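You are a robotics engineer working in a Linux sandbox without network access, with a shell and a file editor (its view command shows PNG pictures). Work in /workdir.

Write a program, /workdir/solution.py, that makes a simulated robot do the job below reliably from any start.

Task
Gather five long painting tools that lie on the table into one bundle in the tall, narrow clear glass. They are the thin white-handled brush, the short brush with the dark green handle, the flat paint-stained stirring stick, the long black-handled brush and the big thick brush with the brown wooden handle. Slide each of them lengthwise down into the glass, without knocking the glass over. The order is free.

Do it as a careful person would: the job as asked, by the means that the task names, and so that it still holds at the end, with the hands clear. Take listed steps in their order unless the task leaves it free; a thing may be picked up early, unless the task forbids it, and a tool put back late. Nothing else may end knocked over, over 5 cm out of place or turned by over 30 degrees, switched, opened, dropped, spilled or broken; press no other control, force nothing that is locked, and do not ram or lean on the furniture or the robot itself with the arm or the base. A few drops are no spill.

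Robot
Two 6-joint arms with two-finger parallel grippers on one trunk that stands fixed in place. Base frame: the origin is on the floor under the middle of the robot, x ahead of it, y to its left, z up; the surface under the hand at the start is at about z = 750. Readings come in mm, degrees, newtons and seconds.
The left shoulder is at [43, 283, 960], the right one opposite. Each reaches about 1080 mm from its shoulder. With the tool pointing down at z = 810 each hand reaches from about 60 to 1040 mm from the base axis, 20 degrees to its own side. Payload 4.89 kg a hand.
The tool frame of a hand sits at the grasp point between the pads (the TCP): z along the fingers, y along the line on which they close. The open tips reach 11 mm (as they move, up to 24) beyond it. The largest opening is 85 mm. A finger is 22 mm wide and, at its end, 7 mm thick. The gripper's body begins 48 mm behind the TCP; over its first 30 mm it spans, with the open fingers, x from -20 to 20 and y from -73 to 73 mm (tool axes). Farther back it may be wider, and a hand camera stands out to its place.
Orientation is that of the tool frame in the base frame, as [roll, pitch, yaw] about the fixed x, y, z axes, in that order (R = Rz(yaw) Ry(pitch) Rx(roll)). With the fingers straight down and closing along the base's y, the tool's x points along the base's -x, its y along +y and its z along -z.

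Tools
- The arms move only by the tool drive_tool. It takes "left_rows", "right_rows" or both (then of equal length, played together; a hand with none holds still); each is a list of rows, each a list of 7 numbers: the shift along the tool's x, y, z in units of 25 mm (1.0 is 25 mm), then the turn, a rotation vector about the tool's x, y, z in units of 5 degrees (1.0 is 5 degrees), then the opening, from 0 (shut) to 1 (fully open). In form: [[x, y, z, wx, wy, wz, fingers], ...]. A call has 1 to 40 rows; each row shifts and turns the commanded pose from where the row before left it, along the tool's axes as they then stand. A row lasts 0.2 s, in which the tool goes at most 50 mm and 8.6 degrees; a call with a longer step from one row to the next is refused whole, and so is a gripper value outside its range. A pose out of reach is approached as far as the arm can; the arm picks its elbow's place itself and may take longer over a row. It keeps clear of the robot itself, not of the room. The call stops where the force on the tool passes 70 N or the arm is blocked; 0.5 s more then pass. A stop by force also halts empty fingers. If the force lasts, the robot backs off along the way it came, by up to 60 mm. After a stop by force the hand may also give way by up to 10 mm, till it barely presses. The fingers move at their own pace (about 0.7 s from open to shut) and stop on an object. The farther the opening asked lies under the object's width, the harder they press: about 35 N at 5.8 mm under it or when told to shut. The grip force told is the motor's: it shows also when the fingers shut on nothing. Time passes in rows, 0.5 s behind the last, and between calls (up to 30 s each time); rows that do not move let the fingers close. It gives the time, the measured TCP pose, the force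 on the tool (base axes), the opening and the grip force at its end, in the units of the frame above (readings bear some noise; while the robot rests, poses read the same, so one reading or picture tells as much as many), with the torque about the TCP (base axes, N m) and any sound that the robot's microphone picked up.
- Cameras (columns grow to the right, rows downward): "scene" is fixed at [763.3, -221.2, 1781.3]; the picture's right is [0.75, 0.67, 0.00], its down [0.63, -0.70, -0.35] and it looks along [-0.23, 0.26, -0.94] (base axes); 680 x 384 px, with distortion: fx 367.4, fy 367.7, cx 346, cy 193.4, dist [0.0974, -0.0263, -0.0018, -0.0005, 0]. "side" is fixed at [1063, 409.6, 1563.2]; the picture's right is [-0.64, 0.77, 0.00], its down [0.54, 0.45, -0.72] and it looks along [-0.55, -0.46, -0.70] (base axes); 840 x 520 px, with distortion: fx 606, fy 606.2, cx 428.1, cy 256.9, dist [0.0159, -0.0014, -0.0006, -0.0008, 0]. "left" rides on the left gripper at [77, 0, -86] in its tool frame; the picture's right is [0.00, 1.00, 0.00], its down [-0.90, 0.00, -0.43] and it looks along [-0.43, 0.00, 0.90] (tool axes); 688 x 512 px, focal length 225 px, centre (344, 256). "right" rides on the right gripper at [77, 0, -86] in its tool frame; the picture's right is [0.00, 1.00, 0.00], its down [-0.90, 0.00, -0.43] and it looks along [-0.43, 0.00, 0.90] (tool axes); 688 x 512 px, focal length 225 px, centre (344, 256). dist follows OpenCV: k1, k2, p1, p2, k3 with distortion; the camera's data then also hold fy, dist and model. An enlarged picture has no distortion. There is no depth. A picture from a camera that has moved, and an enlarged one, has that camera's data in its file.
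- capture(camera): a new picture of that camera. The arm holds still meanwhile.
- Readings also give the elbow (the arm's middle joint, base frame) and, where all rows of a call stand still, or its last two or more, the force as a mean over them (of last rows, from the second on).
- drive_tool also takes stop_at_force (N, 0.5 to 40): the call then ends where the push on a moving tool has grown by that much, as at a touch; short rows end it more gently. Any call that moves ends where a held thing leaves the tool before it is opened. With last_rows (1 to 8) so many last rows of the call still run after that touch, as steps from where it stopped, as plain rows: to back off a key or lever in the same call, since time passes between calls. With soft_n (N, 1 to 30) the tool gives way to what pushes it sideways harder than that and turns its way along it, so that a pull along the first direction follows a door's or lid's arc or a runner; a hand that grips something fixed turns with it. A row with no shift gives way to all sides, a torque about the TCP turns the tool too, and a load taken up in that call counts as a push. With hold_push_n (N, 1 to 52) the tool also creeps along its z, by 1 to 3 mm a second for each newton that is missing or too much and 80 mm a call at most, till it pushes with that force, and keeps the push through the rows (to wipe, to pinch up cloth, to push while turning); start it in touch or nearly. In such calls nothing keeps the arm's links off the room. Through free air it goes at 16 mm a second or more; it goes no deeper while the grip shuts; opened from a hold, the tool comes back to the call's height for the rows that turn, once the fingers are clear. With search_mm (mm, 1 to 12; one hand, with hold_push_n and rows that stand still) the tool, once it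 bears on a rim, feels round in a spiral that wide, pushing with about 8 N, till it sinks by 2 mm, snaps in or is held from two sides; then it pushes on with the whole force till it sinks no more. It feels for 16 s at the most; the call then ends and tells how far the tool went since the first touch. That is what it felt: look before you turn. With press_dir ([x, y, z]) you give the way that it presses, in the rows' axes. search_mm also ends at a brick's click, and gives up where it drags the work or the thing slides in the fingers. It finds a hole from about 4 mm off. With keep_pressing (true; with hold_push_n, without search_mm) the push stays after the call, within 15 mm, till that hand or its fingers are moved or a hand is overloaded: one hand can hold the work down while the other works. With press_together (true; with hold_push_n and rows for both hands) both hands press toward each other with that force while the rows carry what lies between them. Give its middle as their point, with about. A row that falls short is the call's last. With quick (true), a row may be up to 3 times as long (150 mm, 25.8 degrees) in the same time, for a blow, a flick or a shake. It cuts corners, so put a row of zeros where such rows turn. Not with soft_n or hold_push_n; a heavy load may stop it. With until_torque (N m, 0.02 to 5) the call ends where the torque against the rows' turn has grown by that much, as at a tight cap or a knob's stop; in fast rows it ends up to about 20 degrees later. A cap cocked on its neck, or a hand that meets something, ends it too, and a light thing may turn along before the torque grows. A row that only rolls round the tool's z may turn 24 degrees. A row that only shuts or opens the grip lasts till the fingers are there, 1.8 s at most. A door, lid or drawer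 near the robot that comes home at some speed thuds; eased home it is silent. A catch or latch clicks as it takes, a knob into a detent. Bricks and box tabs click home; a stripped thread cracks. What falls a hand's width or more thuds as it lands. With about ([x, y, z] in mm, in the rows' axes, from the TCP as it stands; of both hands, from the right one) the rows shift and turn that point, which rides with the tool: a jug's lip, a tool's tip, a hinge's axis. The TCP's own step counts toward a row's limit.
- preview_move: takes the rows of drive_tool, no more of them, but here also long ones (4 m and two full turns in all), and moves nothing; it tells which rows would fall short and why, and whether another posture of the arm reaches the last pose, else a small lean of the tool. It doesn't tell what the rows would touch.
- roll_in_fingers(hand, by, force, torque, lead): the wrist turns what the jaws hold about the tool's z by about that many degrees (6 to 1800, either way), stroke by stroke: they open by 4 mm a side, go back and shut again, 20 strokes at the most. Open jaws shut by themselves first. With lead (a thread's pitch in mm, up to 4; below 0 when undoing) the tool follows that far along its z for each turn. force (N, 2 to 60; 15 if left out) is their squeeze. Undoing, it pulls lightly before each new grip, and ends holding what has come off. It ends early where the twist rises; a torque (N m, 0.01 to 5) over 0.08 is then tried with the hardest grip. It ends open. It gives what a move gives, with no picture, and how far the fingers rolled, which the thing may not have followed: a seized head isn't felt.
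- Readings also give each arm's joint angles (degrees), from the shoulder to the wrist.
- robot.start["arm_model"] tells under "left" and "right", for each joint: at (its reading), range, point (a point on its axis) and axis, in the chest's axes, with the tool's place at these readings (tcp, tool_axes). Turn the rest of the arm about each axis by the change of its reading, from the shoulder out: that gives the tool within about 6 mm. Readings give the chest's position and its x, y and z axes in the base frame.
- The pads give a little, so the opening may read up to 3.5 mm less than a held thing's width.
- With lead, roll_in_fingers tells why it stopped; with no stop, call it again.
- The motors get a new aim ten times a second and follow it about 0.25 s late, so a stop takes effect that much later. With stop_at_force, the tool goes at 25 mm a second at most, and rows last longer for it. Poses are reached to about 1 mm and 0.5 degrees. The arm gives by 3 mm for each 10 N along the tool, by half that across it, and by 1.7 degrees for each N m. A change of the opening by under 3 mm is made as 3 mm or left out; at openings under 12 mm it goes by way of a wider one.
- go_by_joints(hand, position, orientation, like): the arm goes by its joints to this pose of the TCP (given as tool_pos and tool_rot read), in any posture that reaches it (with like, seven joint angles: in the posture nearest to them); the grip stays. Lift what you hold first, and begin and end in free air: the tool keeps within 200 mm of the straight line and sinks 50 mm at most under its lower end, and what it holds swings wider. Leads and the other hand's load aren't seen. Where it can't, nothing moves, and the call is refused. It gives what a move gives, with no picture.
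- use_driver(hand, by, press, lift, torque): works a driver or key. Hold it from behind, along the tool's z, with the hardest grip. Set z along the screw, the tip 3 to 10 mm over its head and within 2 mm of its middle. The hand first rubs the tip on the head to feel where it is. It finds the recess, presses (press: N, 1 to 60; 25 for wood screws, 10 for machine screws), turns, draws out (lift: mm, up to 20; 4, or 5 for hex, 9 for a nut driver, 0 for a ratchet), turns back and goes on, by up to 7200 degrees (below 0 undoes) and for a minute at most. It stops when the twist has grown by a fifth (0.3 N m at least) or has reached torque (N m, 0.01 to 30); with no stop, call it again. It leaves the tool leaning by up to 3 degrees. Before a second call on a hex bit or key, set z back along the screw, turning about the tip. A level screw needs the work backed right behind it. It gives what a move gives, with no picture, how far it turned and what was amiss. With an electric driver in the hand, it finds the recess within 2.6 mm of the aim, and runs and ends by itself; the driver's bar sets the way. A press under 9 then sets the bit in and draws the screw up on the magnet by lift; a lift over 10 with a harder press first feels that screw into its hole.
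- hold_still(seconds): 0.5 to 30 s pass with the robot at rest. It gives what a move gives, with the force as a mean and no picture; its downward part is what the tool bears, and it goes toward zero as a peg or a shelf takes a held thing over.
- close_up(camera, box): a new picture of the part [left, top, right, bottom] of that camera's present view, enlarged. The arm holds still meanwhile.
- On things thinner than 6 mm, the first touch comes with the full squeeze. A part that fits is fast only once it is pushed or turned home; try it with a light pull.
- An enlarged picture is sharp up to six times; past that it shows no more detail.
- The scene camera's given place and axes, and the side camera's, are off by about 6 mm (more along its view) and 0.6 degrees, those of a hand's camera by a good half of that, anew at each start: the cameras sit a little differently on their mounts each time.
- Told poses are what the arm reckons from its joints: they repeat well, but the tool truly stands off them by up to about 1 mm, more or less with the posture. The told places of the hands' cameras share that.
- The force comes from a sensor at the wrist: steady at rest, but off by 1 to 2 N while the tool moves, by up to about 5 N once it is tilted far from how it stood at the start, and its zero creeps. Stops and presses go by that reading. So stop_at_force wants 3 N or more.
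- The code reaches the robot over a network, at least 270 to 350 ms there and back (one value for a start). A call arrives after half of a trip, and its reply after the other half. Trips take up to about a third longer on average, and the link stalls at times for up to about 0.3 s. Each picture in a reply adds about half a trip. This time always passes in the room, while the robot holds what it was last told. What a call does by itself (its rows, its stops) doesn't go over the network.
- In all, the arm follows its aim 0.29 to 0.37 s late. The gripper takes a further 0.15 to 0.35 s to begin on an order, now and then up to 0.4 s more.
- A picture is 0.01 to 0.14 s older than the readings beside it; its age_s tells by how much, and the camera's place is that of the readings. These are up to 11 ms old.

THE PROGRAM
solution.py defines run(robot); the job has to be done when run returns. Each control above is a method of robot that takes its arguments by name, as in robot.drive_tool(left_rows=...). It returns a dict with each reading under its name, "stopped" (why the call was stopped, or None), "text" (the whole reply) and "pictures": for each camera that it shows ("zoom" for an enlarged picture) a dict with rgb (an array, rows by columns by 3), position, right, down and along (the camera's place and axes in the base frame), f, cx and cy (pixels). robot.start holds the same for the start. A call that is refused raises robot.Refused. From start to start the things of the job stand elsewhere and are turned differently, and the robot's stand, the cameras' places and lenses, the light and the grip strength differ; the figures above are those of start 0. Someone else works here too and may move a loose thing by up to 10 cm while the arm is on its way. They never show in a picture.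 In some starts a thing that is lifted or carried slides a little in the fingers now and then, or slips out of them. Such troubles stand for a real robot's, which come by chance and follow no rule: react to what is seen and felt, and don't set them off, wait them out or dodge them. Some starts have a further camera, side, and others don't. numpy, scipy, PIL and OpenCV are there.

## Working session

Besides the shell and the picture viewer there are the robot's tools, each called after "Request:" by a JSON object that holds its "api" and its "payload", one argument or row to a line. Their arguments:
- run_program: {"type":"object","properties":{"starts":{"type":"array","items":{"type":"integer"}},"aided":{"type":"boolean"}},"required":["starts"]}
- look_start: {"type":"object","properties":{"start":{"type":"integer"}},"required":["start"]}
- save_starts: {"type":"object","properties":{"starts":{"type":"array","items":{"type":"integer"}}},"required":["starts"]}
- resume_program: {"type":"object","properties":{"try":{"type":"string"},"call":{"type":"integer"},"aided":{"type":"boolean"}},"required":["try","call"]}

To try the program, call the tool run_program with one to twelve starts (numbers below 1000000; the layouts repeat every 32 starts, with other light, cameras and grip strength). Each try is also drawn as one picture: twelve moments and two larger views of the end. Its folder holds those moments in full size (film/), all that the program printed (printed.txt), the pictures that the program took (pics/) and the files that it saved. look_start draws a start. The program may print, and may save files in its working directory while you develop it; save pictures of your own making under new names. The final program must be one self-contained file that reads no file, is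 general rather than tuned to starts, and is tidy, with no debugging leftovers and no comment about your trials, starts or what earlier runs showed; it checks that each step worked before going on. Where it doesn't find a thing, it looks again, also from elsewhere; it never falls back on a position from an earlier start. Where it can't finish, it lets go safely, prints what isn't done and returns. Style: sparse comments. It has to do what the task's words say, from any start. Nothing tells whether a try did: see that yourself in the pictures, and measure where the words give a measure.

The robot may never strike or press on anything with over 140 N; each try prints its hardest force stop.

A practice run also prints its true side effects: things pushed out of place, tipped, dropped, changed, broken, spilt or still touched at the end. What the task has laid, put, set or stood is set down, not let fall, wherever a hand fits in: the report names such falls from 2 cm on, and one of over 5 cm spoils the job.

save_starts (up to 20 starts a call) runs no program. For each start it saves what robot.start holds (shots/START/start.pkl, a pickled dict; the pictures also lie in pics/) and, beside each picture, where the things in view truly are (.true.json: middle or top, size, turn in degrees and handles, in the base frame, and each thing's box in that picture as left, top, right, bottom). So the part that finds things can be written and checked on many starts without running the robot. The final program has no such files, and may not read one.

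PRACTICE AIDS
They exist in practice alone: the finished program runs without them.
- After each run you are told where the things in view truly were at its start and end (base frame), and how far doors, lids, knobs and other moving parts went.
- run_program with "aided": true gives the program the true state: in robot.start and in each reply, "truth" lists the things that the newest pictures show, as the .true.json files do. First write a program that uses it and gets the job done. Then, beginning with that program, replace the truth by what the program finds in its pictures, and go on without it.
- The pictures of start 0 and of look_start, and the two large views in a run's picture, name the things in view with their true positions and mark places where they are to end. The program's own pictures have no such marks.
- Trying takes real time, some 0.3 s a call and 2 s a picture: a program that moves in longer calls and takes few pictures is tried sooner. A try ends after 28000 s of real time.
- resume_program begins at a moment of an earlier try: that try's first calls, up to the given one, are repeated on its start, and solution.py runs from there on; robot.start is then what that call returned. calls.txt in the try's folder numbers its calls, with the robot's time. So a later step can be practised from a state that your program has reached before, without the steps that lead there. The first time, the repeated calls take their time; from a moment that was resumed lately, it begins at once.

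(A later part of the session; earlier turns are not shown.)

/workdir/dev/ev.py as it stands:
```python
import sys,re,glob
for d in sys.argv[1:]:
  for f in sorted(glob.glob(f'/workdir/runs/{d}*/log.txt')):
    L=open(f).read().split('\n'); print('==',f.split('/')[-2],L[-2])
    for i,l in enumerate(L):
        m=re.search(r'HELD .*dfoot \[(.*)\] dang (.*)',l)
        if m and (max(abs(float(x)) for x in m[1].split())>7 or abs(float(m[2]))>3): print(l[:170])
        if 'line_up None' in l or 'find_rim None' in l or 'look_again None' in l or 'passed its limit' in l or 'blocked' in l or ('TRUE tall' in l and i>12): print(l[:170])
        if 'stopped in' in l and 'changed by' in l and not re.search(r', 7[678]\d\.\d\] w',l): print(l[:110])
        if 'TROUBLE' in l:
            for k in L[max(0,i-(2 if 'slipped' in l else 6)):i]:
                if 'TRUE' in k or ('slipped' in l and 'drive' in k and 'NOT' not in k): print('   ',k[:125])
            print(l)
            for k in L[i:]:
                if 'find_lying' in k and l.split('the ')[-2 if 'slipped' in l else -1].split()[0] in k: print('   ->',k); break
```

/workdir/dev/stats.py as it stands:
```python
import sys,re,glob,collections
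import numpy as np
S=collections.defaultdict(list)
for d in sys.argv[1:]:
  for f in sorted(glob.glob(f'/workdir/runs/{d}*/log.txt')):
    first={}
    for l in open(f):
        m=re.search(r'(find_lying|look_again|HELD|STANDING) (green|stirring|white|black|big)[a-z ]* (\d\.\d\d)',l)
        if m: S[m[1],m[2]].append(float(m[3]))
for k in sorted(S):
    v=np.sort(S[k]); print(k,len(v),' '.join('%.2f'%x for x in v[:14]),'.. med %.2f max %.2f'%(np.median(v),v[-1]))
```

```bash
cd /workdir/dev; python ev.py 019 | grep -v "HELD.*dang -\?[0-7]\.[0-9]$" | cut -c1-135; python stats.py 019 | cut -c1-60
```

```text
== 019_start608 152  505.8 cpu 232
== 019_start629 208  693.5 cpu 204
    125  428.3     drive l 40 [540.6, 451.2, 1192.3] w 0.0 F [0.5, 0.3, -0.3] stopped in row 25 (left hand): the held thing left 
    125  428.3       TRUE big wooden brush [507.0, 402.0, 756.0] yaw -7.0 tilt 180 [750.0, 762.0]
125  428.3 TROUBLE the big wooden brush slipped out of the fingers
   -> 136  442.6 find_lying big wooden brush 0.49 c=[504.8 401.4 756. ] az -6.2 el 0.0
    147  495.3     drive l 5 [572.8, 395.2, 871.8] w 0.0 F [0.3, -0.1, -0.5] stopped in row 4 (left hand): the held thing left th
    147  495.3       TRUE big wooden brush [509.0, 401.0, 756.0] yaw -7.0 tilt 180 [750.0, 762.0]
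147  495.3 TROUBLE the big wooden brush slipped out of the fingers
   -> 159  511.6 find_lying big wooden brush 0.49 c=[507.4 400.1 756. ] az -6.5 el 0.0
    170  563.4     drive l 5 [574.8, 392.0, 876.1] w 0.0 F [0.1, 0.2, -0.3] stopped in row 5 (left hand): the held thing left the
    170  563.4       TRUE big wooden brush [511.0, 400.0, 756.0] yaw -7.0 tilt 180 [750.0, 762.0]
170  563.4 TROUBLE the big wooden brush slipped out of the fingers
   -> 182  578.3 find_lying big wooden brush 0.49 c=[509.4 399.1 756. ] az -6.6 el 0.0
== 019_start662 146  493.7 cpu 187
== 019_start697 127  400.1 cpu 151
== 019_start730 176  574.7 cpu 265
     58  199.6       TRUE stirring stick [549.0, 307.0, 752.0] yaw -86.0 tilt 0 [750.0, 754.0]
 60  205.6 TROUBLE the fingers missed the stirring stick
   ->  73  229.3 find_lying stirring stick 0.59 c=[548.7 306.  753. ] az 94.1 el 0.0
== 019_start764 153  522.5 cpu 223
== 019_start797 209  712.8 cpu 353
     30  104.5     drive r 38 [734.7, 46.3, 986.5] w 0.0 F [1.6, -1.3, 1.3] stopped in row 24 (right hand): the held thing left t
     30  104.5       TRUE green brush [772.0, 39.0, 753.0] yaw 9.0 tilt 120 [749.0, 757.0]
 30  104.5 TROUBLE the green brush slipped out of the fingers
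   ->  41  117.7 find_lying green brush 0.68 c=[772.2  39.7 753. ] az 8.7 el 0.0
     52  182.4     drive l 5 [786.4, 41.7, 874.3] w 0.0 F [-0.1, 0.1, -0.2] stopped in row 5 (left hand): the held thing left the
     52  182.4       TRUE green brush [775.0, 38.0, 753.0] yaw 9.0 tilt 120 [749.0, 757.0]
 52  182.4 TROUBLE the green brush slipped out of the fingers
   ->  64  197.1 find_lying green brush 0.68 c=[776.5  37.4 753. ] az 8.4 el 0.0
== 019_start830 157  554.2 cpu 248
== 019_start863 389 1460.3 cpu 1184
 96  354.1 look_again None
 96  354.1 TROUBLE the stirring stick is no longer in its place
   -> 107  371.9 find_lying stirring stick 0.43 c=[478.9  39.8 753. ] az 141.6 el 0.0
144  545.2 look_again None
144  545.2 TROUBLE the stirring stick is no longer in its place
   -> 155  563.5 find_lying stirring stick 0.43 c=[479.2  39.4 753. ] az 141.6 el 0.0
192  737.0 look_again None
192  737.0 TROUBLE the stirring stick is no longer in its place
   -> 203  754.0 find_lying stirring stick 0.43 c=[479.1  39.5 753. ] az 141.6 el 0.0
    242  939.8       TRUE folded kitchen paper [436.0, -174.0, 756.0] yaw None tilt None None
    243  942.4       TRUE folded kitchen paper [423.0, -174.0, 757.0] yaw None tilt None None
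243  942.4 TROUBLE the fingers missed the stirring stick
   -> 255  961.2 find_lying stirring stick 0.43 c=[479.1  39.5 753. ] az 141.6 el 0.0
('HELD', 'big') 27 0.42 0.42 0.42 0.43 0.45 0.45 0.46 0.46 0
('HELD', 'black') 27 0.50 0.51 0.52 0.54 0.54 0.54 0.55 0.55
('HELD', 'green') 27 0.47 0.49 0.50 0.50 0.51 0.52 0.52 0.53
('HELD', 'stirring') 26 0.40 0.43 0.43 0.44 0.44 0.44 0.44 0
('HELD', 'white') 27 0.41 0.42 0.42 0.42 0.44 0.45 0.45 0.45
('STANDING', 'big') 9 0.24 0.33 0.34 0.35 0.36 0.37 0.39 0.4
('STANDING', 'black') 9 0.29 0.45 0.46 0.47 0.53 0.58 0.59 0
('STANDING', 'green') 9 0.18 0.28 0.30 0.31 0.31 0.31 0.31 0
('STANDING', 'stirring') 9 0.42 0.45 0.45 0.49 0.50 0.51 0.5
('STANDING', 'white') 9 0.38 0.42 0.45 0.46 0.48 0.49 0.50 0
('find_lying', 'big') 48 0.24 0.25 0.38 0.40 0.49 0.49 0.49 
('find_lying', 'black') 41 0.23 0.62 0.62 0.62 0.63 0.63 0.6
('find_lying', 'green') 18 0.28 0.28 0.29 0.29 0.29 0.30 0.3
('find_lying', 'stirring') 43 0.35 0.36 0.36 0.36 0.38 0.38 
('find_lying', 'white') 40 0.30 0.71 0.71 0.72 0.72 0.72 0.7
('look_again', 'big') 12 0.38 0.40 0.41 0.43 0.49 0.51 0.51 
('look_again', 'black') 9 0.53 0.53 0.56 0.57 0.59 0.59 0.59
('look_again', 'green') 12 0.40 0.41 0.42 0.42 0.43 0.43 0.4
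('look_again', 'stirring') 11 0.33 0.43 0.48 0.51 0.51 0.52 
('look_again', 'white') 9 0.69 0.70 0.70 0.70 0.71 0.71 0.71
```

```bash
cd /workdir/dev && ls && cat p0_head.py p1_view.py
```

```text
build.sh
cal.pkl
carry.py
data.py
dbg.py
ed.py
ev.py
ex1.py
ex2.py
fake.py
ff.sh
kin.py
old
p0_head.py
p1_view.py
p2_find.py
p3_arm.py
p4_plan.py
p5_job.py
recs.py
shim.py
stats.py
t.py
t2.py
t_bot.py
t_cal.py
t_cal2.py
t_col.py
t_find.py
t_fine.py
t_in.py
t_mc.py
t_mos.py
t_plan.py
t_prof.py
t_rim.py
t_rim2.py
t_rim3.py
t_rim4.py
util.py
"""Stands five painting tools, handle first, in a tall glass.

One hand picks a tool up near its head and slides it into the glass. The other hand's camera
watches from the side and measures the rim and the way the tool sits in the fingers.
Lengths are in mm, angles in degrees, poses are (position, rotation matrix) in the base frame.
"""
from collections import namedtuple
from functools import lru_cache
from itertools import combinations, product, starmap, takewhile

import cv2
import numpy as np
from scipy.optimize import least_squares
from scipy.spatial.distance import cdist
from scipy.spatial.transform import Rotation

X, Y, UP = np.eye(3)
TABLE = 750.0
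AREA = (130, 1090, -440, 620)

RIM, RIM_LINE, GLASS_FLOOR = TABLE + 150, TABLE + 147, TABLE + 14
GLASS_OUTER, GLASS_INNER, RIM_RADIUS = 32.0, 28.0, 30.5
BOTTLE_TOP = TABLE + 270
MAST_X, BAR_X, BAR_TOP = -88.0, 175.0, 820.0

CAMERA_AT = np.array([77.0, 0.0, -86.0])
CAMERA_AXES = np.array([[0, -0.9026, -0.4305], [1, 0, 0], [0, -0.4305, 0.9026]])
FOCAL, WIDTH, HEIGHT, CLEAR_ROWS = 225.3, 688, 512, 282
FINGER_TIP, FINGER_HALF, MAX_OPENING = 24.5, 11.0, 85.0


def unit(v):
    return v / np.linalg.norm(v)


def turn(axis, degrees):
    return Rotation.from_rotvec(np.radians(degrees) * np.asarray(axis, float)).as_matrix()


def heading(degrees):
    return np.array([np.cos(np.radians(degrees)), np.sin(np.radians(degrees)), 0.0])


def bearing(v):
    return np.degrees(np.arctan2(v[1], v[0]))


def wrap(degrees):
    return (degrees + 180) % 360 - 180


def at_height(p, z):
    return np.array([p[0], p[1], z])


def frame(z, x_hint):
    x = unit(x_hint - z * (x_hint @ z))
    return np.column_stack([x, np.cross(z, x), z])


# ---------------------------------------------------------------- pictures

class Camera:
    """A hand camera's colour balance and its true seat on the mount."""

    def __init__(self):
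        self.seat = np.zeros(6)
        self.gain = np.ones(3)


class Shot:
    """Pictures that one camera took from one pose."""

    def __init__(self, camera, pictures, screens=np.empty((0, 4))):
        self.camera, self.pictures, self.screens = camera, pictures, screens
        first = pictures[0]
        self.told = (np.array(first["position"], float),
                     np.column_stack([first["right"], first["down"], first["along"]]))

    def past(self, spheres):
        """The same shot, without what these spheres (centre, radius) cover."""
        return Shot(self.camera, self.pictures, spheres)

    def pose(self, seat=None):
        seat = self.camera.seat if seat is None else seat
        p, R = self.told
        return p + R @ seat[:3], R @ turn(seat[3:], 1)

    def rays(self, points):
        p, R = self.pose()
        return (points - p) @ R

    def weights(self, picture):
        """Each pixel's distance from the border, the camera's own fingers and the screens."""
        f, centre = picture["f"], (picture["cx"], picture["cy"])
        clear = np.zeros(picture["rgb"].shape[:2], np.uint8)
        clear[1:-1, 1:-1] = 1
        clear[max(0, int(centre[1] + f * (CLEAR_ROWS - HEIGHT / 2) / FOCAL)):] = 0
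        for ray, radius in zip(self.rays(self.screens[:, :3]), self.screens[:, 3]):
            if ray[2] > radius + 10:
                spot = np.int32(f * ray[:2] / ray[2] + centre).tolist()
                cv2.circle(clear, spot, int(f * radius / ray[2]) + 1, 0, -1)
        return cv2.distanceTransform(clear, cv2.DIST_L1, 3)

    def sample(self, points):
        """Colours at a grid of points, with the tablecloth's grey as 1, and where they are seen."""
        ray = self.rays(points).astype(np.float32)
        depth = np.maximum(ray[..., 2], 1)
        total = np.full(depth.shape, 1e-6, np.float32)
        image = np.dstack([total] * 3)
        for picture in self.pictures:
            rgb = np.float32(picture["rgb"] * self.camera.gain)
            rgb /= np.clip(np.median(greys(rgb[::4, ::4])), 0.75, 1.3)
            col = np.float32(picture["f"] * ray[..., 0] / depth + picture["cx"] - 0.5)
            row = np.float32(picture["f"] * ray[..., 1] / depth + picture["cy"] - 0.5)
            weight = (depth > 1) * cv2.remap(self.weights(picture), col, row, cv2.INTER_NEAREST)
            image += weight[..., None] * cv2.remap(rgb, col, row, cv2.INTER_LINEAR)
            total += weight
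        return image / total[..., None], total > 0.5


class Plane:
    """A grid of points in a plane, on which shots are seen true to scale."""

    def __init__(self, centre, half_size, step, across=X, down=Y):
        self.centre, self.half_size, self.across, self.down = centre, np.array(half_size), across, down
        counts = np.int32(self.half_size / step)
        self.pixel = np.column_stack([across, down]) * step
        self.origin = centre - self.pixel @ counts
        self.size = tuple(int(n) for n in 2 * counts + 1)

    @classmethod
    def table(cls, z, step):
        x0, x1, y0, y1 = AREA
        return cls(np.array([(x0 + x1) / 2, (y0 + y1) / 2, z]), ((x1 - x0) / 2, (y1 - y0) / 2), step)

    def point(self, col, row):
        return self.origin + np.stack([col, row], axis=-1) @ self.pixel.T

    def points(self):
        return self.point(*np.meshgrid(*map(np.arange, self.size)))

    def turned(self, degrees, step):
        c, s, _ = heading(degrees)
        return Plane(self.centre, np.abs([[c, s], [s, c]]) @ self.half_size, step,
                     c * self.across + s * self.down, c * self.down - s * self.across)

    def redraw(self, image, source):
        matrix = np.linalg.pinv(source.pixel) @ np.column_stack([self.pixel, self.origin - source.origin])
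        return cv2.warpAffine(image, matrix, self.size, flags=cv2.INTER_LINEAR | cv2.WARP_INVERSE_MAP)


def mosaic(shots, plane):
    points = plane.points()
    image, seen = shots[0].sample(points)
    for shot in shots[1:]:
        more, also = shot.sample(points)
        image[~seen] = more[~seen]
        seen |= also
    return image, seen


def shrink(mask, pixels):
    return cv2.erode(np.uint8(mask), np.ones((2 * pixels + 1,) * 2, np.uint8), borderValue=0) > 0


def blur(image, sigma):
    return cv2.GaussianBlur(image, (0, 0), sigma)


def peak(score):
    """Column and row of a score map's highest point, finer than its grid."""
    row, col = np.unravel_index(np.argmax(score), score.shape)

    def vertex(line, i):
        if not 0 < i < len(line) - 1:
            return float(i)
        a, b, c = line[i - 1:i + 2]
        return i + (a - c) / (2 * min(a - 2 * b + c, -1e-9))

    return vertex(score[row], col), vertex(score[:, col], row)


def greys(image):
    """The pixels that are neither coloured nor dark."""
    colours = image.reshape(-1, 3).astype(float)
    level = colours.mean(axis=1)
    plain = (np.ptp(colours, axis=1) < 0.2 * level) & (level > 0.6 * np.percentile(level, 80))
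    return colours[plain] if plain.mean() > 0.02 else colours


def balance(shot):
    shot.camera.gain = 1 / np.median(np.vstack([greys(p["rgb"][::4, ::4]) for p in shot.pictures]), axis=0)


def tones(image):
    """Lightness, redness and yellowness on a log scale."""
    mix = np.float32([[1 / 3, 1 / 3, 1 / 3], [1, -1, 0], [0.5, 0.5, -1]])
    return cv2.transform(np.log(np.float32(image) + 0.1) - np.float32(np.log(1.1)), mix)


def table_matches(a, b, plane, half=14, reach=13):
    """Spots of the table's pattern, as the rays on which two shots see them."""
    views = []
    for shot in (a, b):
        image, seen = shot.sample(plane.points())
        grey = tones(image)[..., 0]
        views.append((blur(grey, 1.2) - blur(grey, 8), seen))
    (first, seen_a), (second, seen_b) = views
    usable = shrink(seen_a, half + 4) & shrink(seen_b, half + reach)
    corners = cv2.goodFeaturesToTrack(first, 150, 0.01, 12, mask=np.uint8(usable), blockSize=11)
    pairs = []
    for col, row in [] if corners is None else corners[:, 0].astype(int):
        window = lambda im, r: im[row - r:row + r + 1, col - r:col + r + 1]
        score = cv2.matchTemplate(window(second, half + reach), window(first, half), cv2.TM_CCOEFF_NORMED)
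        if score.max() > 0.85:
            dx, dy = peak(score)
            pairs.append((plane.point(col, row), plane.point(col + dx - reach, row + dy - reach)))
    pairs = np.reshape(pairs, (-1, 2, 3))
    return a.rays(pairs[:, 0]), b.rays(pairs[:, 1])


def calibrate(cameras, shots):
    """Finds the seats at which all shots agree on where the table's pattern lies."""
    plane = Plane.table(TABLE, 1.5)
    matches = [(a, b, *table_matches(a, b, plane)) for a, b in combinations(shots, 2)]
    spread = np.tile([3, 3, 3, 0.35, 0.35, 0.35], len(cameras))

    def on_table(shot, rays, seats):
        p, R = shot.pose(seats.reshape(-1, 6)[cameras.index(shot.camera)])
        d = rays @ R.T
        return p[:2] + d[:, :2] * (TABLE - p[2]) / d[:, 2:]

    def misfit(seats):
        gaps = [on_table(a, ra, seats) - on_table(b, rb, seats) for a, b, ra, rb in matches]
        return np.concatenate([np.vstack(gaps).ravel(), 0.5 * seats / spread])

    seats = np.zeros(len(spread))
    for scale in (3.0, 1.0, 0.5):
        seats = least_squares(misfit, seats, loss="cauchy", f_scale=scale, x_scale=spread).x
    for camera, seat in zip(cameras, seats.reshape(-1, 6)):
        camera.seat = seat
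```

```bash
cd /workdir/dev && cat p2_find.py
```

```text
# ---------------------------------------------------------------- finding things

Part = namedtuple("Part", "length width tone")
Kind = namedtuple("Kind", "name length height sure tilt grips parts")
Sighting = namedtuple("Sighting", "score foot axis")

METAL = (-0.03, 0.01, 0.05)
# Parts run from the foot of the handle to the head, grips are distances from the foot, and a match
# counts from the score `sure` on. Shorter tools go in first, so that the hand stays above the bundle.
KINDS = [
    Kind("green brush", 122, 3, 0.4, 30, (106, 100), (
        Part(76, 5.5, (-1.05, -0.39, -0.14)), Part(30, 6, METAL), Part(16, 6, (-0.52, -0.31, -0.2)))),
    Kind("stirring stick", 150, 3, 0.43, 10, (142, 130, 115), (
        Part(150, 12, (-0.42, 0.38, 0.6)),)),
    Kind("white brush", 179, 3, 0.46, 10, (150, 138, 125), (
        Part(40, 5.5, (0.05, -0.02, -0.01)), Part(72, 7, (0, -0.04, -0.03)), Part(44, 6.6, METAL),
        Part(23, 6, (-0.26, -0.16, -0.11)))),
    Kind("black brush", 225, 5, 0.36, 10, (175, 190, 162, 150, 135), (
        Part(72, 3.7, (-0.68, 0.03, 0.03)), Part(93, 7.5, (-0.85, 0.03, 0.03)), Part(31, 6.5, METAL),
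        Part(29, 5, (-0.68, 0.31, 0.63)))),
    Kind("big wooden brush", 247, 6, 0.39, 20, (195, 212, 178, 160, 140), (
        Part(84, 11, (-0.44, 0.18, 0.29)), Part(84, 14, (-0.49, 0.05, 0.15)), Part(51, 13.5, METAL),
        Part(28, 15, (-0.7, -0.41, -0.26)))),
]
UNSEEN, HELD_SURE, RIM_SURE = 0.2, 0.28, 0.27


def likeness(tone, wanted):
    spread = np.float32([0.5, *(0.13 + 0.35 * np.abs(wanted[1:]))])
    return np.exp(-0.5 * (((tone - np.float32(wanted)) / spread) ** 2).sum(axis=2))


def stripe(tone, gap):
    """How far each pixel stands out, in the same way, from the two that lie `gap` rows away."""
    above = cv2.subtract(tone, np.roll(tone, gap, axis=0))
    below = -np.roll(above, -gap, axis=0)
    dot = lambda a, b: cv2.transform(a * b, np.ones((1, 3), np.float32))
    return np.maximum(dot(above, below), 0) / cv2.sqrt(np.maximum(dot(above, above), dot(below, below)) + 1e-6)


def match(kind, image, seen, plane, angles, step):
    """The best place and direction of a tool in a plane's image."""
    tone = blur(tones(image), 0.7)
    seen = np.float32(shrink(seen, 3))
    layers = np.dstack([tone, seen] + [likeness(tone, part.tone) * seen for part in kind.parts])
    ends = np.int32(np.cumsum([0, 12] + [part.length for part in kind.parts] + [12]) / step[0] + 0.5)
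    gaps = [int((part.width / 2 + 2.3) / step[1] + 0.5) for part in kind.parts]
    faints = [0.1 + 0.1 * float(np.linalg.norm(part.tone)) for part in kind.parts]
    best = Sighting(0.0, plane.centre, plane.across)
    for angle in angles:
        view = plane.turned(angle, step)
        count = view.size[0] - ends[-1]
        if count < 1:
            continue
        turned = cv2.split(view.redraw(layers, plane))
        smooth = cv2.blur(cv2.merge(turned[:3]), (int(10 / step[0]) | 1, 1))
        hidden = UNSEEN * (1 - turned[3])
        stripes = {gap: stripe(smooth, gap) for gap in set(gaps)}
        sums = [np.cumsum(alike * stripes[gap] / (stripes[gap] + faint) + hidden, axis=1)
                for alike, gap, faint in zip(turned[4:], gaps, faints)]
        spans = [s[:, b:b + count] - s[:, a:a + count] for s, a, b in zip([sums[0], *sums, sums[-1]], ends, ends[1:])]
        score = blur(sum(spans[1:-1]) - spans[0] - spans[-1], 0.8) * step[0] / kind.length
        if score.max() > best.score:
            col, row = peak(score)
            best = Sighting(score.max(), view.point(col + ends[1] + 0.5, row), view.across)
    return best


def plane_round(kind, guess, normal, shift, swing, step):
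    """The piece of a plane in which a tool lies if it is shifted and swung this far from a guess."""
    half_size = (kind.length / 2 + 14 + shift, 12 + shift + kind.length / 2 * np.sin(np.radians(swing)))
    return Plane(guess.foot + guess.axis * kind.length / 2, half_size, step, guess.axis, np.cross(normal, guess.axis))


def refine(kind, shot, guess, normal=UP):
    plane = plane_round(kind, guess, normal, 10, 3, 0.5)
    return match(kind, *shot.sample(plane.points()), plane, np.arange(-3, 3.1, 0.3), (1, 0.5))


def find_lying(kind, shots, plane):
    rough = match(kind, *mosaic(shots, plane), plane, np.arange(0, 360, 2.5), (5, 1.4))
    return max((refine(kind, shot, rough) for shot in shots), key=lambda found: found.score)


def find_raised(kind, shot, guess, normal, shift, swing):
    plane = plane_round(kind, guess, normal, shift, swing, 0.8)
    rough = match(kind, *shot.sample(plane.points()), plane, np.arange(-swing, swing + 1, 2), (3, 1))
    return refine(kind, shot, rough, normal)


def find_standing(kind, shot, glass):
    upright = Sighting(0.0, at_height(glass, GLASS_FLOOR), UP)
    return find_raised(kind, shot, upright, unit(at_height(shot.pose()[0] - glass, 0)), 15, 20)


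def rim_scores(shot, plane):
    """For each point, how much of a thin dark ring lies round it, and how much of that ring is seen."""
    image, seen = shot.sample(plane.points())
    light, seen = blur(np.log(image.max(axis=2) + 0.1), 0.6), np.float32(shrink(seen, 5))
    total, share = 0, 0
    for angle in range(0, 360, 10):
        def at(source, radius):
            ring = Plane(plane.centre + radius * heading(angle), plane.half_size, 1)
            return ring.redraw(source, plane)

        dark = np.maximum(np.minimum(at(light, RIM_RADIUS - 3), at(light, RIM_RADIUS + 3)) - at(light, RIM_RADIUS), 0)
        visible = at(seen, RIM_RADIUS)
        total, share = total + visible * dark / (dark + 0.15) / 36, share + visible / 36
    return total, share


def find_rim(shots, plane):
    scores, shares = zip(*(rim_scores(shot, plane) for shot in shots))
    score = blur(sum(scores), 1) / np.maximum(sum(shares), min(len(shots), 1.5))
    return at_height(plane.point(*peak(score)), RIM) if score.max() > RIM_SURE else None


def find_bottles(shots):
    """The distance to where all shots see a vivid colour at all heights, as a function of x and y."""
    vivid = views = 0
    for shot, height in product(shots, (10, 30, 50, 70)):
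        image, seen = shot.sample(Plane.table(TABLE + height, 4).points())
        vivid += seen & (np.linalg.norm(tones(image)[..., 1:], axis=2) > 0.55)
        views += seen
    solid = np.uint8((vivid > 0.85 * views) & (views >= 3))
    solid = cv2.morphologyEx(solid, cv2.MORPH_OPEN, cv2.getStructuringElement(cv2.MORPH_ELLIPSE, (11, 11)))
    distance = 4 * cv2.distanceTransform(1 - solid, cv2.DIST_L2, 5)
    plane = Plane.table(TABLE, 4)

    def distance_at(x, y):
        col, row = np.clip(np.int32((np.c_[x, y] - plane.origin[:2]) / 4 + 0.5), 0, np.subtract(plane.size, 1)).T
        return distance[row, col]

    return distance_at
```

```bash
cd /workdir/dev && cat p3_arm.py p4_plan.py
```

```text
# ---------------------------------------------------------------- arms

Pose = namedtuple("Pose", "p R")
PARKED = np.array([-25.0, -10, 90, 80, 90, 0])


@lru_cache
def hand_points(opening):
    """Points that fill the fingers, their linkage and the camera, in the tool frame."""
    points = []
    for z in np.arange(FINGER_TIP, -90, -5):
        thick = np.interp(z, [-20, -13], [20, FINGER_HALF])
        wide = np.interp(z, [-65, -20, -13, 17, 20], [67, *(opening / 2 + np.array([27, 12.5, 12.5, 6.5]))])
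        points += product(np.linspace(-thick, thick, 5), np.linspace(-wide, wide, 13), [z])
    points += product((-55, -43, -31, 44, 55, 66, 77, 88, 99), (-15, -5, 5, 15), (-118, -106, -94, -82))
    return np.array(points)


class Arm:
    """Kinematics, shape and present state of one arm."""

    def __init__(self, name, start):
        model = start["arm_model"][name]
        points, axes = np.array(model["point"]), np.array(model["axis"])
        in_plane = lambda v: np.linalg.norm(np.cross(v, axes[1]))
        self.name, self.side, self.camera = name, -axes[0][2], Camera()
        self.base = points[0] + start["chest position"]
        self.upper, self.fore = in_plane(points[3] - points[1]), in_plane(points[4] - points[3])
        self.offset = (points[5] - points[0]) @ axes[1]
        self.neck = (points[6] - points[5]) @ axes[5] * self.side
        self.hand = (points[5] - model["tcp"]) @ axes[6] * self.side
        self.limits = np.array([(-120, 120), (-60, 90), (18, 152), (-55, 235), (22, 158), (-168, 168)])
        self.opening, self.grip = MAX_OPENING, None
        self.read(start)
        self.aim = self.pose

    def read(self, reply):
        told = lambda key: np.array(reply[f"{self.name}_{key}"], float)
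        self.pose = Pose(told("tool_pos"), Rotation.from_euler("xyz", told("tool_rot"), degrees=True).as_matrix())
        self.q, self.width = np.delete(told("joint angles"), 2), float(told("gripper_width"))

    def shape(self, q):
        """The tool's pose at these joint angles, and spheres (centre, radius) that cover the arm."""
        out = heading(-self.side * q[0])
        n = np.cross(UP, out)
        along = lambda degrees: np.sin(np.radians(degrees)) * out + np.cos(np.radians(degrees)) * UP
        pitch = q[1] + q[2] - q[3]
        elbow = self.base + self.upper * along(q[1])
        first = elbow + self.fore * along(q[1] + q[2])
        second = first + self.offset * n
        neck = along(pitch + 90)
        third = second + self.neck * neck
        R = (turn(self.side * neck, q[4] - 90) @ turn(n, pitch) @ np.column_stack([-out, n, -UP])
             @ turn(UP, -self.side * q[5]))
        p, z = third + self.hand * R[:, 2], R[:, 2]
        links = [(self.base + self.offset * n, elbow + self.offset * n, 66, 6), (elbow, first, 52, 7),
                 (first, second, 48, 3), (second - 20 * neck, third, 48, 3), (third - 20 * z, p - 125 * z, 46, 4)]
        spheres = [np.c_[np.linspace(a, b, count), np.full(count, radius)] for a, b, radius, count in links]
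        return Pose(p, R), np.vstack(spheres)

    def joints(self, pose):
        """The joint angles for a pose with the elbow up, or None where it is out of easy reach."""
        p, R = pose
        z = R[:, 2]
        wrist = p - self.hand * z - self.base
        if np.hypot(*wrist[:2]) < abs(self.offset) + 20:
            return None
        swing = bearing(wrist) - np.degrees(np.arcsin(self.offset / np.hypot(*wrist[:2])))
        out, n = heading(swing), heading(swing + 90)
        pitch = np.arctan2(-z @ out, -z[2])
        neck = np.cos(pitch) * out - np.sin(pitch) * UP
        r, h = (wrist - self.neck * neck) @ np.column_stack([out, UP])
        cosine = (r * r + h * h - self.upper**2 - self.fore**2) / (2 * self.upper * self.fore)
        bend = np.arccos(np.clip(cosine, -1, 1))
        lift = np.arctan2(r, h) - np.arctan2(self.fore * np.sin(bend), self.upper + self.fore * cosine)
        tilt, roll = np.arcsin(np.clip(z @ n, -1, 1)), np.arctan2(neck @ R[:, 1], -neck @ R[:, 0])
        q = np.degrees([-self.side * np.radians(swing), lift, bend, lift + bend - pitch,
                        np.pi / 2 + self.side * tilt, -self.side * roll])
        return q if np.all((self.limits[:, 0] < q) & (q < self.limits[:, 1])) else None


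def raised(q, degrees):
    """The same posture, swung up and back about the shoulder."""
    return q - degrees * np.array([0, 1, 0, 1, 0, 0])


def shifted(pose, by):
    return Pose(pose.p + by, pose.R)


def ways_up(arm, q):
    """Postures by which the hand may leave this one: at once, with a swing of the shoulder, or straight up."""
    straight = (arm.joints(shifted(arm.shape(q)[0], height * UP)) for height in (60, 120, 180))
    return [[q], [q, raised(q, 12)], [q, raised(q, 28)], [q, *takewhile(lambda step: step is not None, straight)]]


def joint_steps(corners):
    return np.vstack([np.linspace(a, b, int(np.abs((b - a) * [2, 2, 2, 1, 1, 1]).max() / 5) + 2)[1:]
                      for a, b in zip(corners, corners[1:])])


def camera_pose(eye, forward, side):
    """The tool pose that has the camera at `eye`, on that side of fingers that point forward."""
    R = frame(unit(forward), side)
    return Pose(eye - R @ CAMERA_AT, R)


def turn_between(a, b):
    return Rotation.from_matrix(a.R.T @ b.R).as_rotvec(degrees=True)


def between(a, b, share):
    return Pose(a.p + share * (b.p - a.p), a.R @ turn(turn_between(a, b), share))


def steps_between(a, b, step):
    count = int(max(np.linalg.norm(b.p - a.p) / step, np.linalg.norm(turn_between(a, b)) / 7)) + 1
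    return [between(a, b, (i + 1) / count) for i in range(count)]


def nearest_on(legs, point):
    poses = [pose for a, b in legs for pose in steps_between(a, b, 0.25)]
    return min(poses, key=lambda pose: np.linalg.norm(pose.p - point))


def row_between(a, b, opening):
    return np.r_[(b.p - a.p) @ a.R / 25, turn_between(a, b) / 5, opening / MAX_OPENING].tolist()


# ---------------------------------------------------------------- planning

# A grip is a tool's foot and axis in the frame of the hand that holds it.
Grip = namedtuple("Grip", "kind foot axis")
Pick = namedtuple("Pick", "arm reach tilt roll flip")
Insertion = namedtuple("Insertion", "way above entry inside seated")
Plan = namedtuple("Plan", "cost seen pick spot")
NO_PLAN = Plan(np.inf, None, None, None)
ENTRY, LOOK_HEIGHT, BACK_OFF, AWKWARD = 16.0, 100.0, 60.0, 14.0


def cheapest(*options):
    return min(options, key=lambda option: option[0])


def axis_points(kind, placed, count=20):
    return placed.foot + np.outer(np.linspace(0, kind.length, count), placed.axis)


def offset(kind, a, b):
    return np.linalg.norm(axis_points(kind, a, 2) - axis_points(kind, b, 2), axis=1).max()


def opening_for(kind):
    return 1.4 * max(part.width for part in kind.parts[:3]) + 9


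def grasp_pose(kind, pick, seen):
    """Fingertips on the table round the tool; the hand tilts towards its head and rolls aside."""
    roll = 2.1 * kind.height * pick.roll
    up = turn(seen.axis, roll) @ UP
    c, s, _ = heading(pick.tilt)
    z, x = -c * up - s * seen.axis, s * up - c * seen.axis
    depth = kind.height - (opening_for(kind) / 2 + 6.5) * abs(heading(roll)[1])
    corner = at_height(seen.foot, TABLE + kind.height) + pick.reach * seen.axis - depth * up
    return Pose(corner - FINGER_TIP * z + FINGER_HALF * np.sign(pick.tilt) * x, frame(z, pick.flip * x))


def grip_of(kind, seen, pose):
    return Grip(kind, (seen.foot - pose.p) @ pose.R, seen.axis @ pose.R)


def held_at(grip, pose):
    return Sighting(1.0, pose.p + pose.R @ grip.foot, pose.R @ grip.axis)


def standing_pose(grip, foot, way, lean):
    """The hand's pose that stands the held tool on `foot`, leaning away from the hand."""
    c, s, _ = heading(lean)
    R = frame(c * UP + s * way, way) @ frame(grip.axis, np.eye(3)[2]).T
    return Pose(foot - R @ grip.foot, R)


def backed_off(pose):
    return shifted(pose, -BACK_OFF * pose.R[:, 2])


def shunned(pick, tried):
    """A cost for an unusual grasp, which grows with each failure of this grasp or this arm."""
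    failures = sum((pick == other) + (pick.arm is other.arm) for other in tried)
    return (pick.flip < 0) + 3 * abs(pick.roll) + 0.6 * len(tried) * failures


def sphere_gap(a, b):
    return (cdist(a[:, :3], b[:, :3]) - a[:, 3:] - b[:, 3]).min()


class Scene:
    """What is known of the table, and the moves that fit in."""

    def __init__(self, arms):
        self.arms, self.glass = arms, None
        self.bottles = lambda x, y: 0 * x
        self.lying, self.gathered, self.work_area = {}, [], []
        self.worker = self.lean = None

    def other(self, arm):
        return self.arms[arm is self.arms[0]]

    def top(self):
        return max([RIM] + [GLASS_FLOOR + kind.length for kind in self.gathered])

    def bundle(self):
        """Spheres that cover the tools in the glass."""
        return np.reshape([(*at_height(self.glass, z), GLASS_INNER + 0.3 * max(z - RIM, 0))
                           for z in np.arange(self.top(), GLASS_FLOOR, -15) if self.gathered], (-1, 4))

    def body(self, arm, q, opening, grip=None):
        """Spheres for the arm's links, and for its hand with what it holds."""
        (p, R), links = arm.shape(q)
        hand = np.pad(hand_points(round(opening)), ((0, 0), (0, 1)))
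        if grip:
            hand = np.vstack([hand, np.c_[axis_points(grip.kind, grip, 60), np.full(60, 7)]])
        return links, np.c_[p + hand[:, :3] @ R.T, hand[:, 3]]

    def apart(self, arm, q, other_q, grip=None):
        """The gap between the arms."""
        bodies = self.body(arm, q, 50, grip), self.body(self.other(arm), other_q, 50)
        return sphere_gap(*(np.vstack([links, hand[::-12] + [0, 0, 0, 15]]) for links, hand in bodies)) - 35

    def clearance(self, arm, q, opening, grip=None, at_mouth=False):
        """The least gap from the arm to itself, to the robot's stand and to the things on the table."""
        if q is None:
            return -np.inf
        links, hand = self.body(arm, q, opening, grip)
        x, y, z, radius = np.vstack([links[8:], hand]).T

        def gap(aside, top):
            outside = np.hypot(np.maximum(aside, 0), np.maximum(z - top, 0))
            return (np.where(outside > 0, outside, np.maximum(aside, z - top)) - radius).min()

        mast = gap(np.hypot(x - MAST_X, y) - np.interp(z, (1250, 1450), (40, 150)), np.inf)
        shoulders = gap(np.hypot(x - arm.base[0], np.abs(y) - abs(arm.base[1])) - 100, arm.base[2] + 90)
        table = (links[:, 2] - links[:, 3]).min() - TABLE - 50
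        gaps = [4 * min(mast, shoulders, table, gap(x - BAR_X, BAR_TOP), sphere_gap(links[:13], hand[::-6]) - 18),
                gap(self.bottles(x, y) - 12 * (1 + (z > TABLE + 200)), BOTTLE_TOP)]
        if self.glass is not None:
            off = np.hypot(x - self.glass[0], y - self.glass[1])
            gaps.append(gap(np.maximum(off - GLASS_OUTER, (GLASS_INNER - off) * at_mouth), RIM))
            if self.top() > RIM + 20 and not at_mouth:
                gaps.append(gap(off - GLASS_OUTER - 0.3 * np.clip(z - RIM, 0, 100), self.top()))
        return min(gaps)

    def tool_gap(self, kind, points):
        others = [axis_points(other, seen, 80) for other, seen in self.lying.items() if other is not kind]
        return cdist(points, np.vstack(others)).min() if others else np.inf

    def insertion(self, arm, grip, way):
        """Poses that take the foot down the near side of the glass as far as the fingers allow."""
        def pose(aside, z, lean=0):
            return standing_pose(grip, at_height(self.glass - aside * heading(way), z), heading(way), lean)

        def fits(*poses):
            return all(self.clearance(arm, arm.joints(p), opening_for(grip.kind), at_mouth=True) > 3.5 for p in poses)

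        upright = [pose(ENTRY, z) for z in (self.top() + 50, RIM + 20, RIM - 30)]
        if not fits(*upright):
            return None
        near = GLASS_INNER - 4 - grip.kind.parts[0].width / 2
        far = GLASS_INNER - 8 - 6.5 * sum(GLASS_FLOOR + kind.length > RIM for kind in self.gathered)
        for z, lean in product(np.arange(GLASS_FLOOR + 10, RIM - 60, 3), (20, 14, 10, 6)):
            if (RIM - z) * np.tan(np.radians(lean)) < near + far:
                seated = pose(near, z, lean)
                if fits(seated, backed_off(seated)):
                    return Insertion(way, *upright, seated)
        return None

    def best_insertion(self, arm, grip):
        """The cost and poses of the insertion that is easiest and keeps the bundle together."""
        straight = bearing(self.glass - arm.base)
        wanted = straight / 2 if self.lean is None else self.lean
        best = (np.inf, None)
        for way in wanted + np.array(sorted(range(-90, 91, 10), key=abs)):
            cost = abs(way - wanted) / 15 + max(0, abs(wrap(way - straight)) - 35) / 10
            if cost < best[0] and (insertion := self.insertion(arm, grip, way)):
                fall = held_at(grip, insertion.seated).foot[2] - GLASS_FLOOR
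                cost += max(0, fall - 15) / 10 + 20 * (fall > 45)
                if cost < best[0] and self.viewpoints(self.other(arm), insertion[1:], way):
                    best = (cost, insertion)
        return best

    def grasp_cost(self, kind, seen, pick):
        pose, arm, opening = grasp_pose(kind, pick, seen), pick.arm, opening_for(kind)
        qs = [arm.joints(shifted(pose, h * UP)) for h in (0, LOOK_HEIGHT / 2, LOOK_HEIGHT)]
        room = min(self.clearance(arm, q, opening) for q in qs)
        if room < 6 or (apart := min(self.apart(arm, q, PARKED) for q in qs[::2])) < 20:
            return np.inf
        crowding = max(0, 8 - self.tool_gap(kind, pose.p + hand_points(round(opening))[:260] @ pose.R.T))
        strain = max(0, 50 - qs[-1][2]) / 10 + max(0, 120 - apart) / 20
        return max(0, 35 - room) / 4 + crowding + strain

    def direct_plan(self, kind, seen, tried=(), limit=np.inf):
        """The grasp with which the tool goes straight into the glass."""
        ends = [seen]
        if len(kind.parts) == 1:
            ends.append(Sighting(seen.score, seen.foot + kind.length * seen.axis, -seen.axis))
        picks = starmap(Pick, product(self.arms, kind.grips, (30, 20, 10, 0), (0, 1, -1), (1, -1)))
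        plans = [Plan(self.grasp_cost(kind, end, pick) + abs(kind.grips[0] - pick.reach) / 12
                      + abs(pick.tilt - kind.tilt) / 8 + (self.other(pick.arm) is self.worker) + shunned(pick, tried),
                      end, pick, None) for end, pick in product(ends, picks)]
        best = NO_PLAN._replace(cost=limit)
        for plan in sorted(plans, key=lambda plan: plan.cost):
            if plan.cost < best.cost:
                grip = grip_of(kind, plan.seen, grasp_pose(kind, plan.pick, plan.seen))
                best = cheapest(best, plan._replace(cost=plan.cost + self.best_insertion(plan.pick.arm, grip)[0]))
        return best

    def outside(self, points):
        """How far these points reach out of the area in which the tools lay."""
        hull = cv2.convexHull(np.float32([*self.work_area, self.glass])[:, :2].copy())
        return max(0, *(-cv2.pointPolygonTest(hull, tuple(point[:2]), True) for point in points))

    def free_spots(self, kind):
        """Places for a tool among those where the tools lay, the roomiest first."""
        middle, spots = at_height(np.mean(self.work_area, axis=0), TABLE + kind.height), []
        for dx, dy, angle in product(range(-150, 151, 50), range(-200, 201, 50), range(0, 360, 30)):
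            spot = Sighting(1.0, middle + [dx, dy, 0] - heading(angle) * kind.length / 2, heading(angle))
            line = axis_points(kind, spot)
            room = min(np.hypot(*(line - self.glass)[:, :2].T).min() - 90, self.tool_gap(kind, line) - 30)
            if room > 0:
                spots.append((np.hypot(dx, dy) / 10 - min(room, 60) + 2 * self.outside(line[[0, -1]]), spot))
        return [spot for _, spot in sorted(spots, key=lambda s: s[0])]

    def detour_plan(self, kind, seen, tried=()):
        """Any grasp, and a spot to lay the tool on from which it goes in well."""
        reaches = np.arange(15, kind.grips[0], 20)
        picks = starmap(Pick, product(self.arms, reaches, (0, 20, -20, 35, -35), (0, 1, -1), (1, -1)))
        plans = [Plan(self.grasp_cost(kind, seen, pick) + abs(pick.reach - 0.55 * kind.length) / 25
                      + abs(pick.tilt) / 15 + shunned(pick, tried), seen, pick, None) for pick in picks]
        plans = sorted((plan for plan in plans if plan.cost < np.inf), key=lambda plan: plan.cost)
        spots = self.free_spots(kind)[:120] if plans else []
        onward = lru_cache(None)(lambda i: self.direct_plan(kind, spots[i], limit=AWKWARD - 4))
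        for plan, (i, spot) in product(plans[:12], enumerate(spots)):
            if self.grasp_cost(kind, spot, plan.pick) < 2 and onward(i).pick:
                return plan._replace(cost=plan.cost + AWKWARD - 4, spot=spot)
        return NO_PLAN

    def plan(self, kind, tried=()):
        plan = self.direct_plan(kind, self.lying[kind], tried)
        return plan if plan.cost < AWKWARD else cheapest(plan, self.detour_plan(kind, self.lying[kind], tried))

    def exposure(self, arm, q):
        """A cost for carrying a tool where it would fall far, or among other things."""
        middle = axis_points(arm.grip.kind, held_at(arm.grip, arm.shape(q)[0]), 3)[1]
        return self.outside([middle]) / 5 + max(0, middle[2] - self.top() - 200) / 25

    def route(self, arm, goal, slack=0):
        """Joint angles that lead to the goal, well over the table's things and clear of the other arm."""
        @lru_cache(None)
        def gap(*q):
            apart = self.apart(arm, q, self.other(arm).q, arm.grip)
            return min(self.clearance(arm, q, arm.opening, arm.grip), 3 * (apart + slack))

        ways = [out + back[::-1] for out, back in product(ways_up(arm, arm.q), ways_up(arm, goal))]
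        ways += [out + [PARKED] + back[::-1] for out, back in zip(ways_up(arm, arm.q), ways_up(arm, goal))]
        best = (np.inf, None)
        for path in sorted(map(joint_steps, ways), key=len):
            if len(path) < best[0]:
                gaps = np.array([gap(*q) for q in path])
                if gaps.min() >= min(4, gap(*arm.q) - 3):
                    tight = np.maximum(120 - gaps, 0).sum() / 20 + 2 * np.maximum(25 - gaps, 0).sum()
                    exposed = sum(self.exposure(arm, q) for q in path) if arm.grip else 0
                    best = cheapest(best, (len(path) + tight + exposed, path))
        return best[1]

    def viewpoints(self, watcher, poses, way=None):
        """Postures from which the glass is seen past the other arm in these poses, the best first."""
        worker, found = self.other(watcher), []
        busy = [worker.joints(pose) for pose in poses]
        links = np.vstack([worker.shape(q)[1] for q in busy])
        rings = [(300, 330), (380, 400), (220, 330)] + [(500, 400), (620, 400)] * (way is None)
        for angle, (aside, high) in product(range(0, 360, 15), rings):
            side_on = 1 if way is None else abs(heading(angle - way)[1])
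            eye = self.glass + aside * heading(angle) + high * UP
            q = watcher.joints(camera_pose(eye, self.glass + 70 * UP - eye, watcher.base - eye))
            if (q is None or side_on < 0.55 or self.clearance(watcher, q, 30) < 40
                    or min(self.apart(worker, b, q) for b in busy) < 20):
                continue
            hidden = max(0, 50 - sphere_gap(np.c_[np.linspace(eye, self.glass, 12), np.zeros(12)], links))
            found.append((6 * (1 - side_on) + hidden / 10 + abs(aside - 300) / 100
                          + min(1.5, np.abs(q - watcher.q).max() / 5) + abs(q[4] - 90) / 60 + abs(q[0]) / 60, q))
        return [q for _, q in sorted(found, key=lambda f: f[0])]
```

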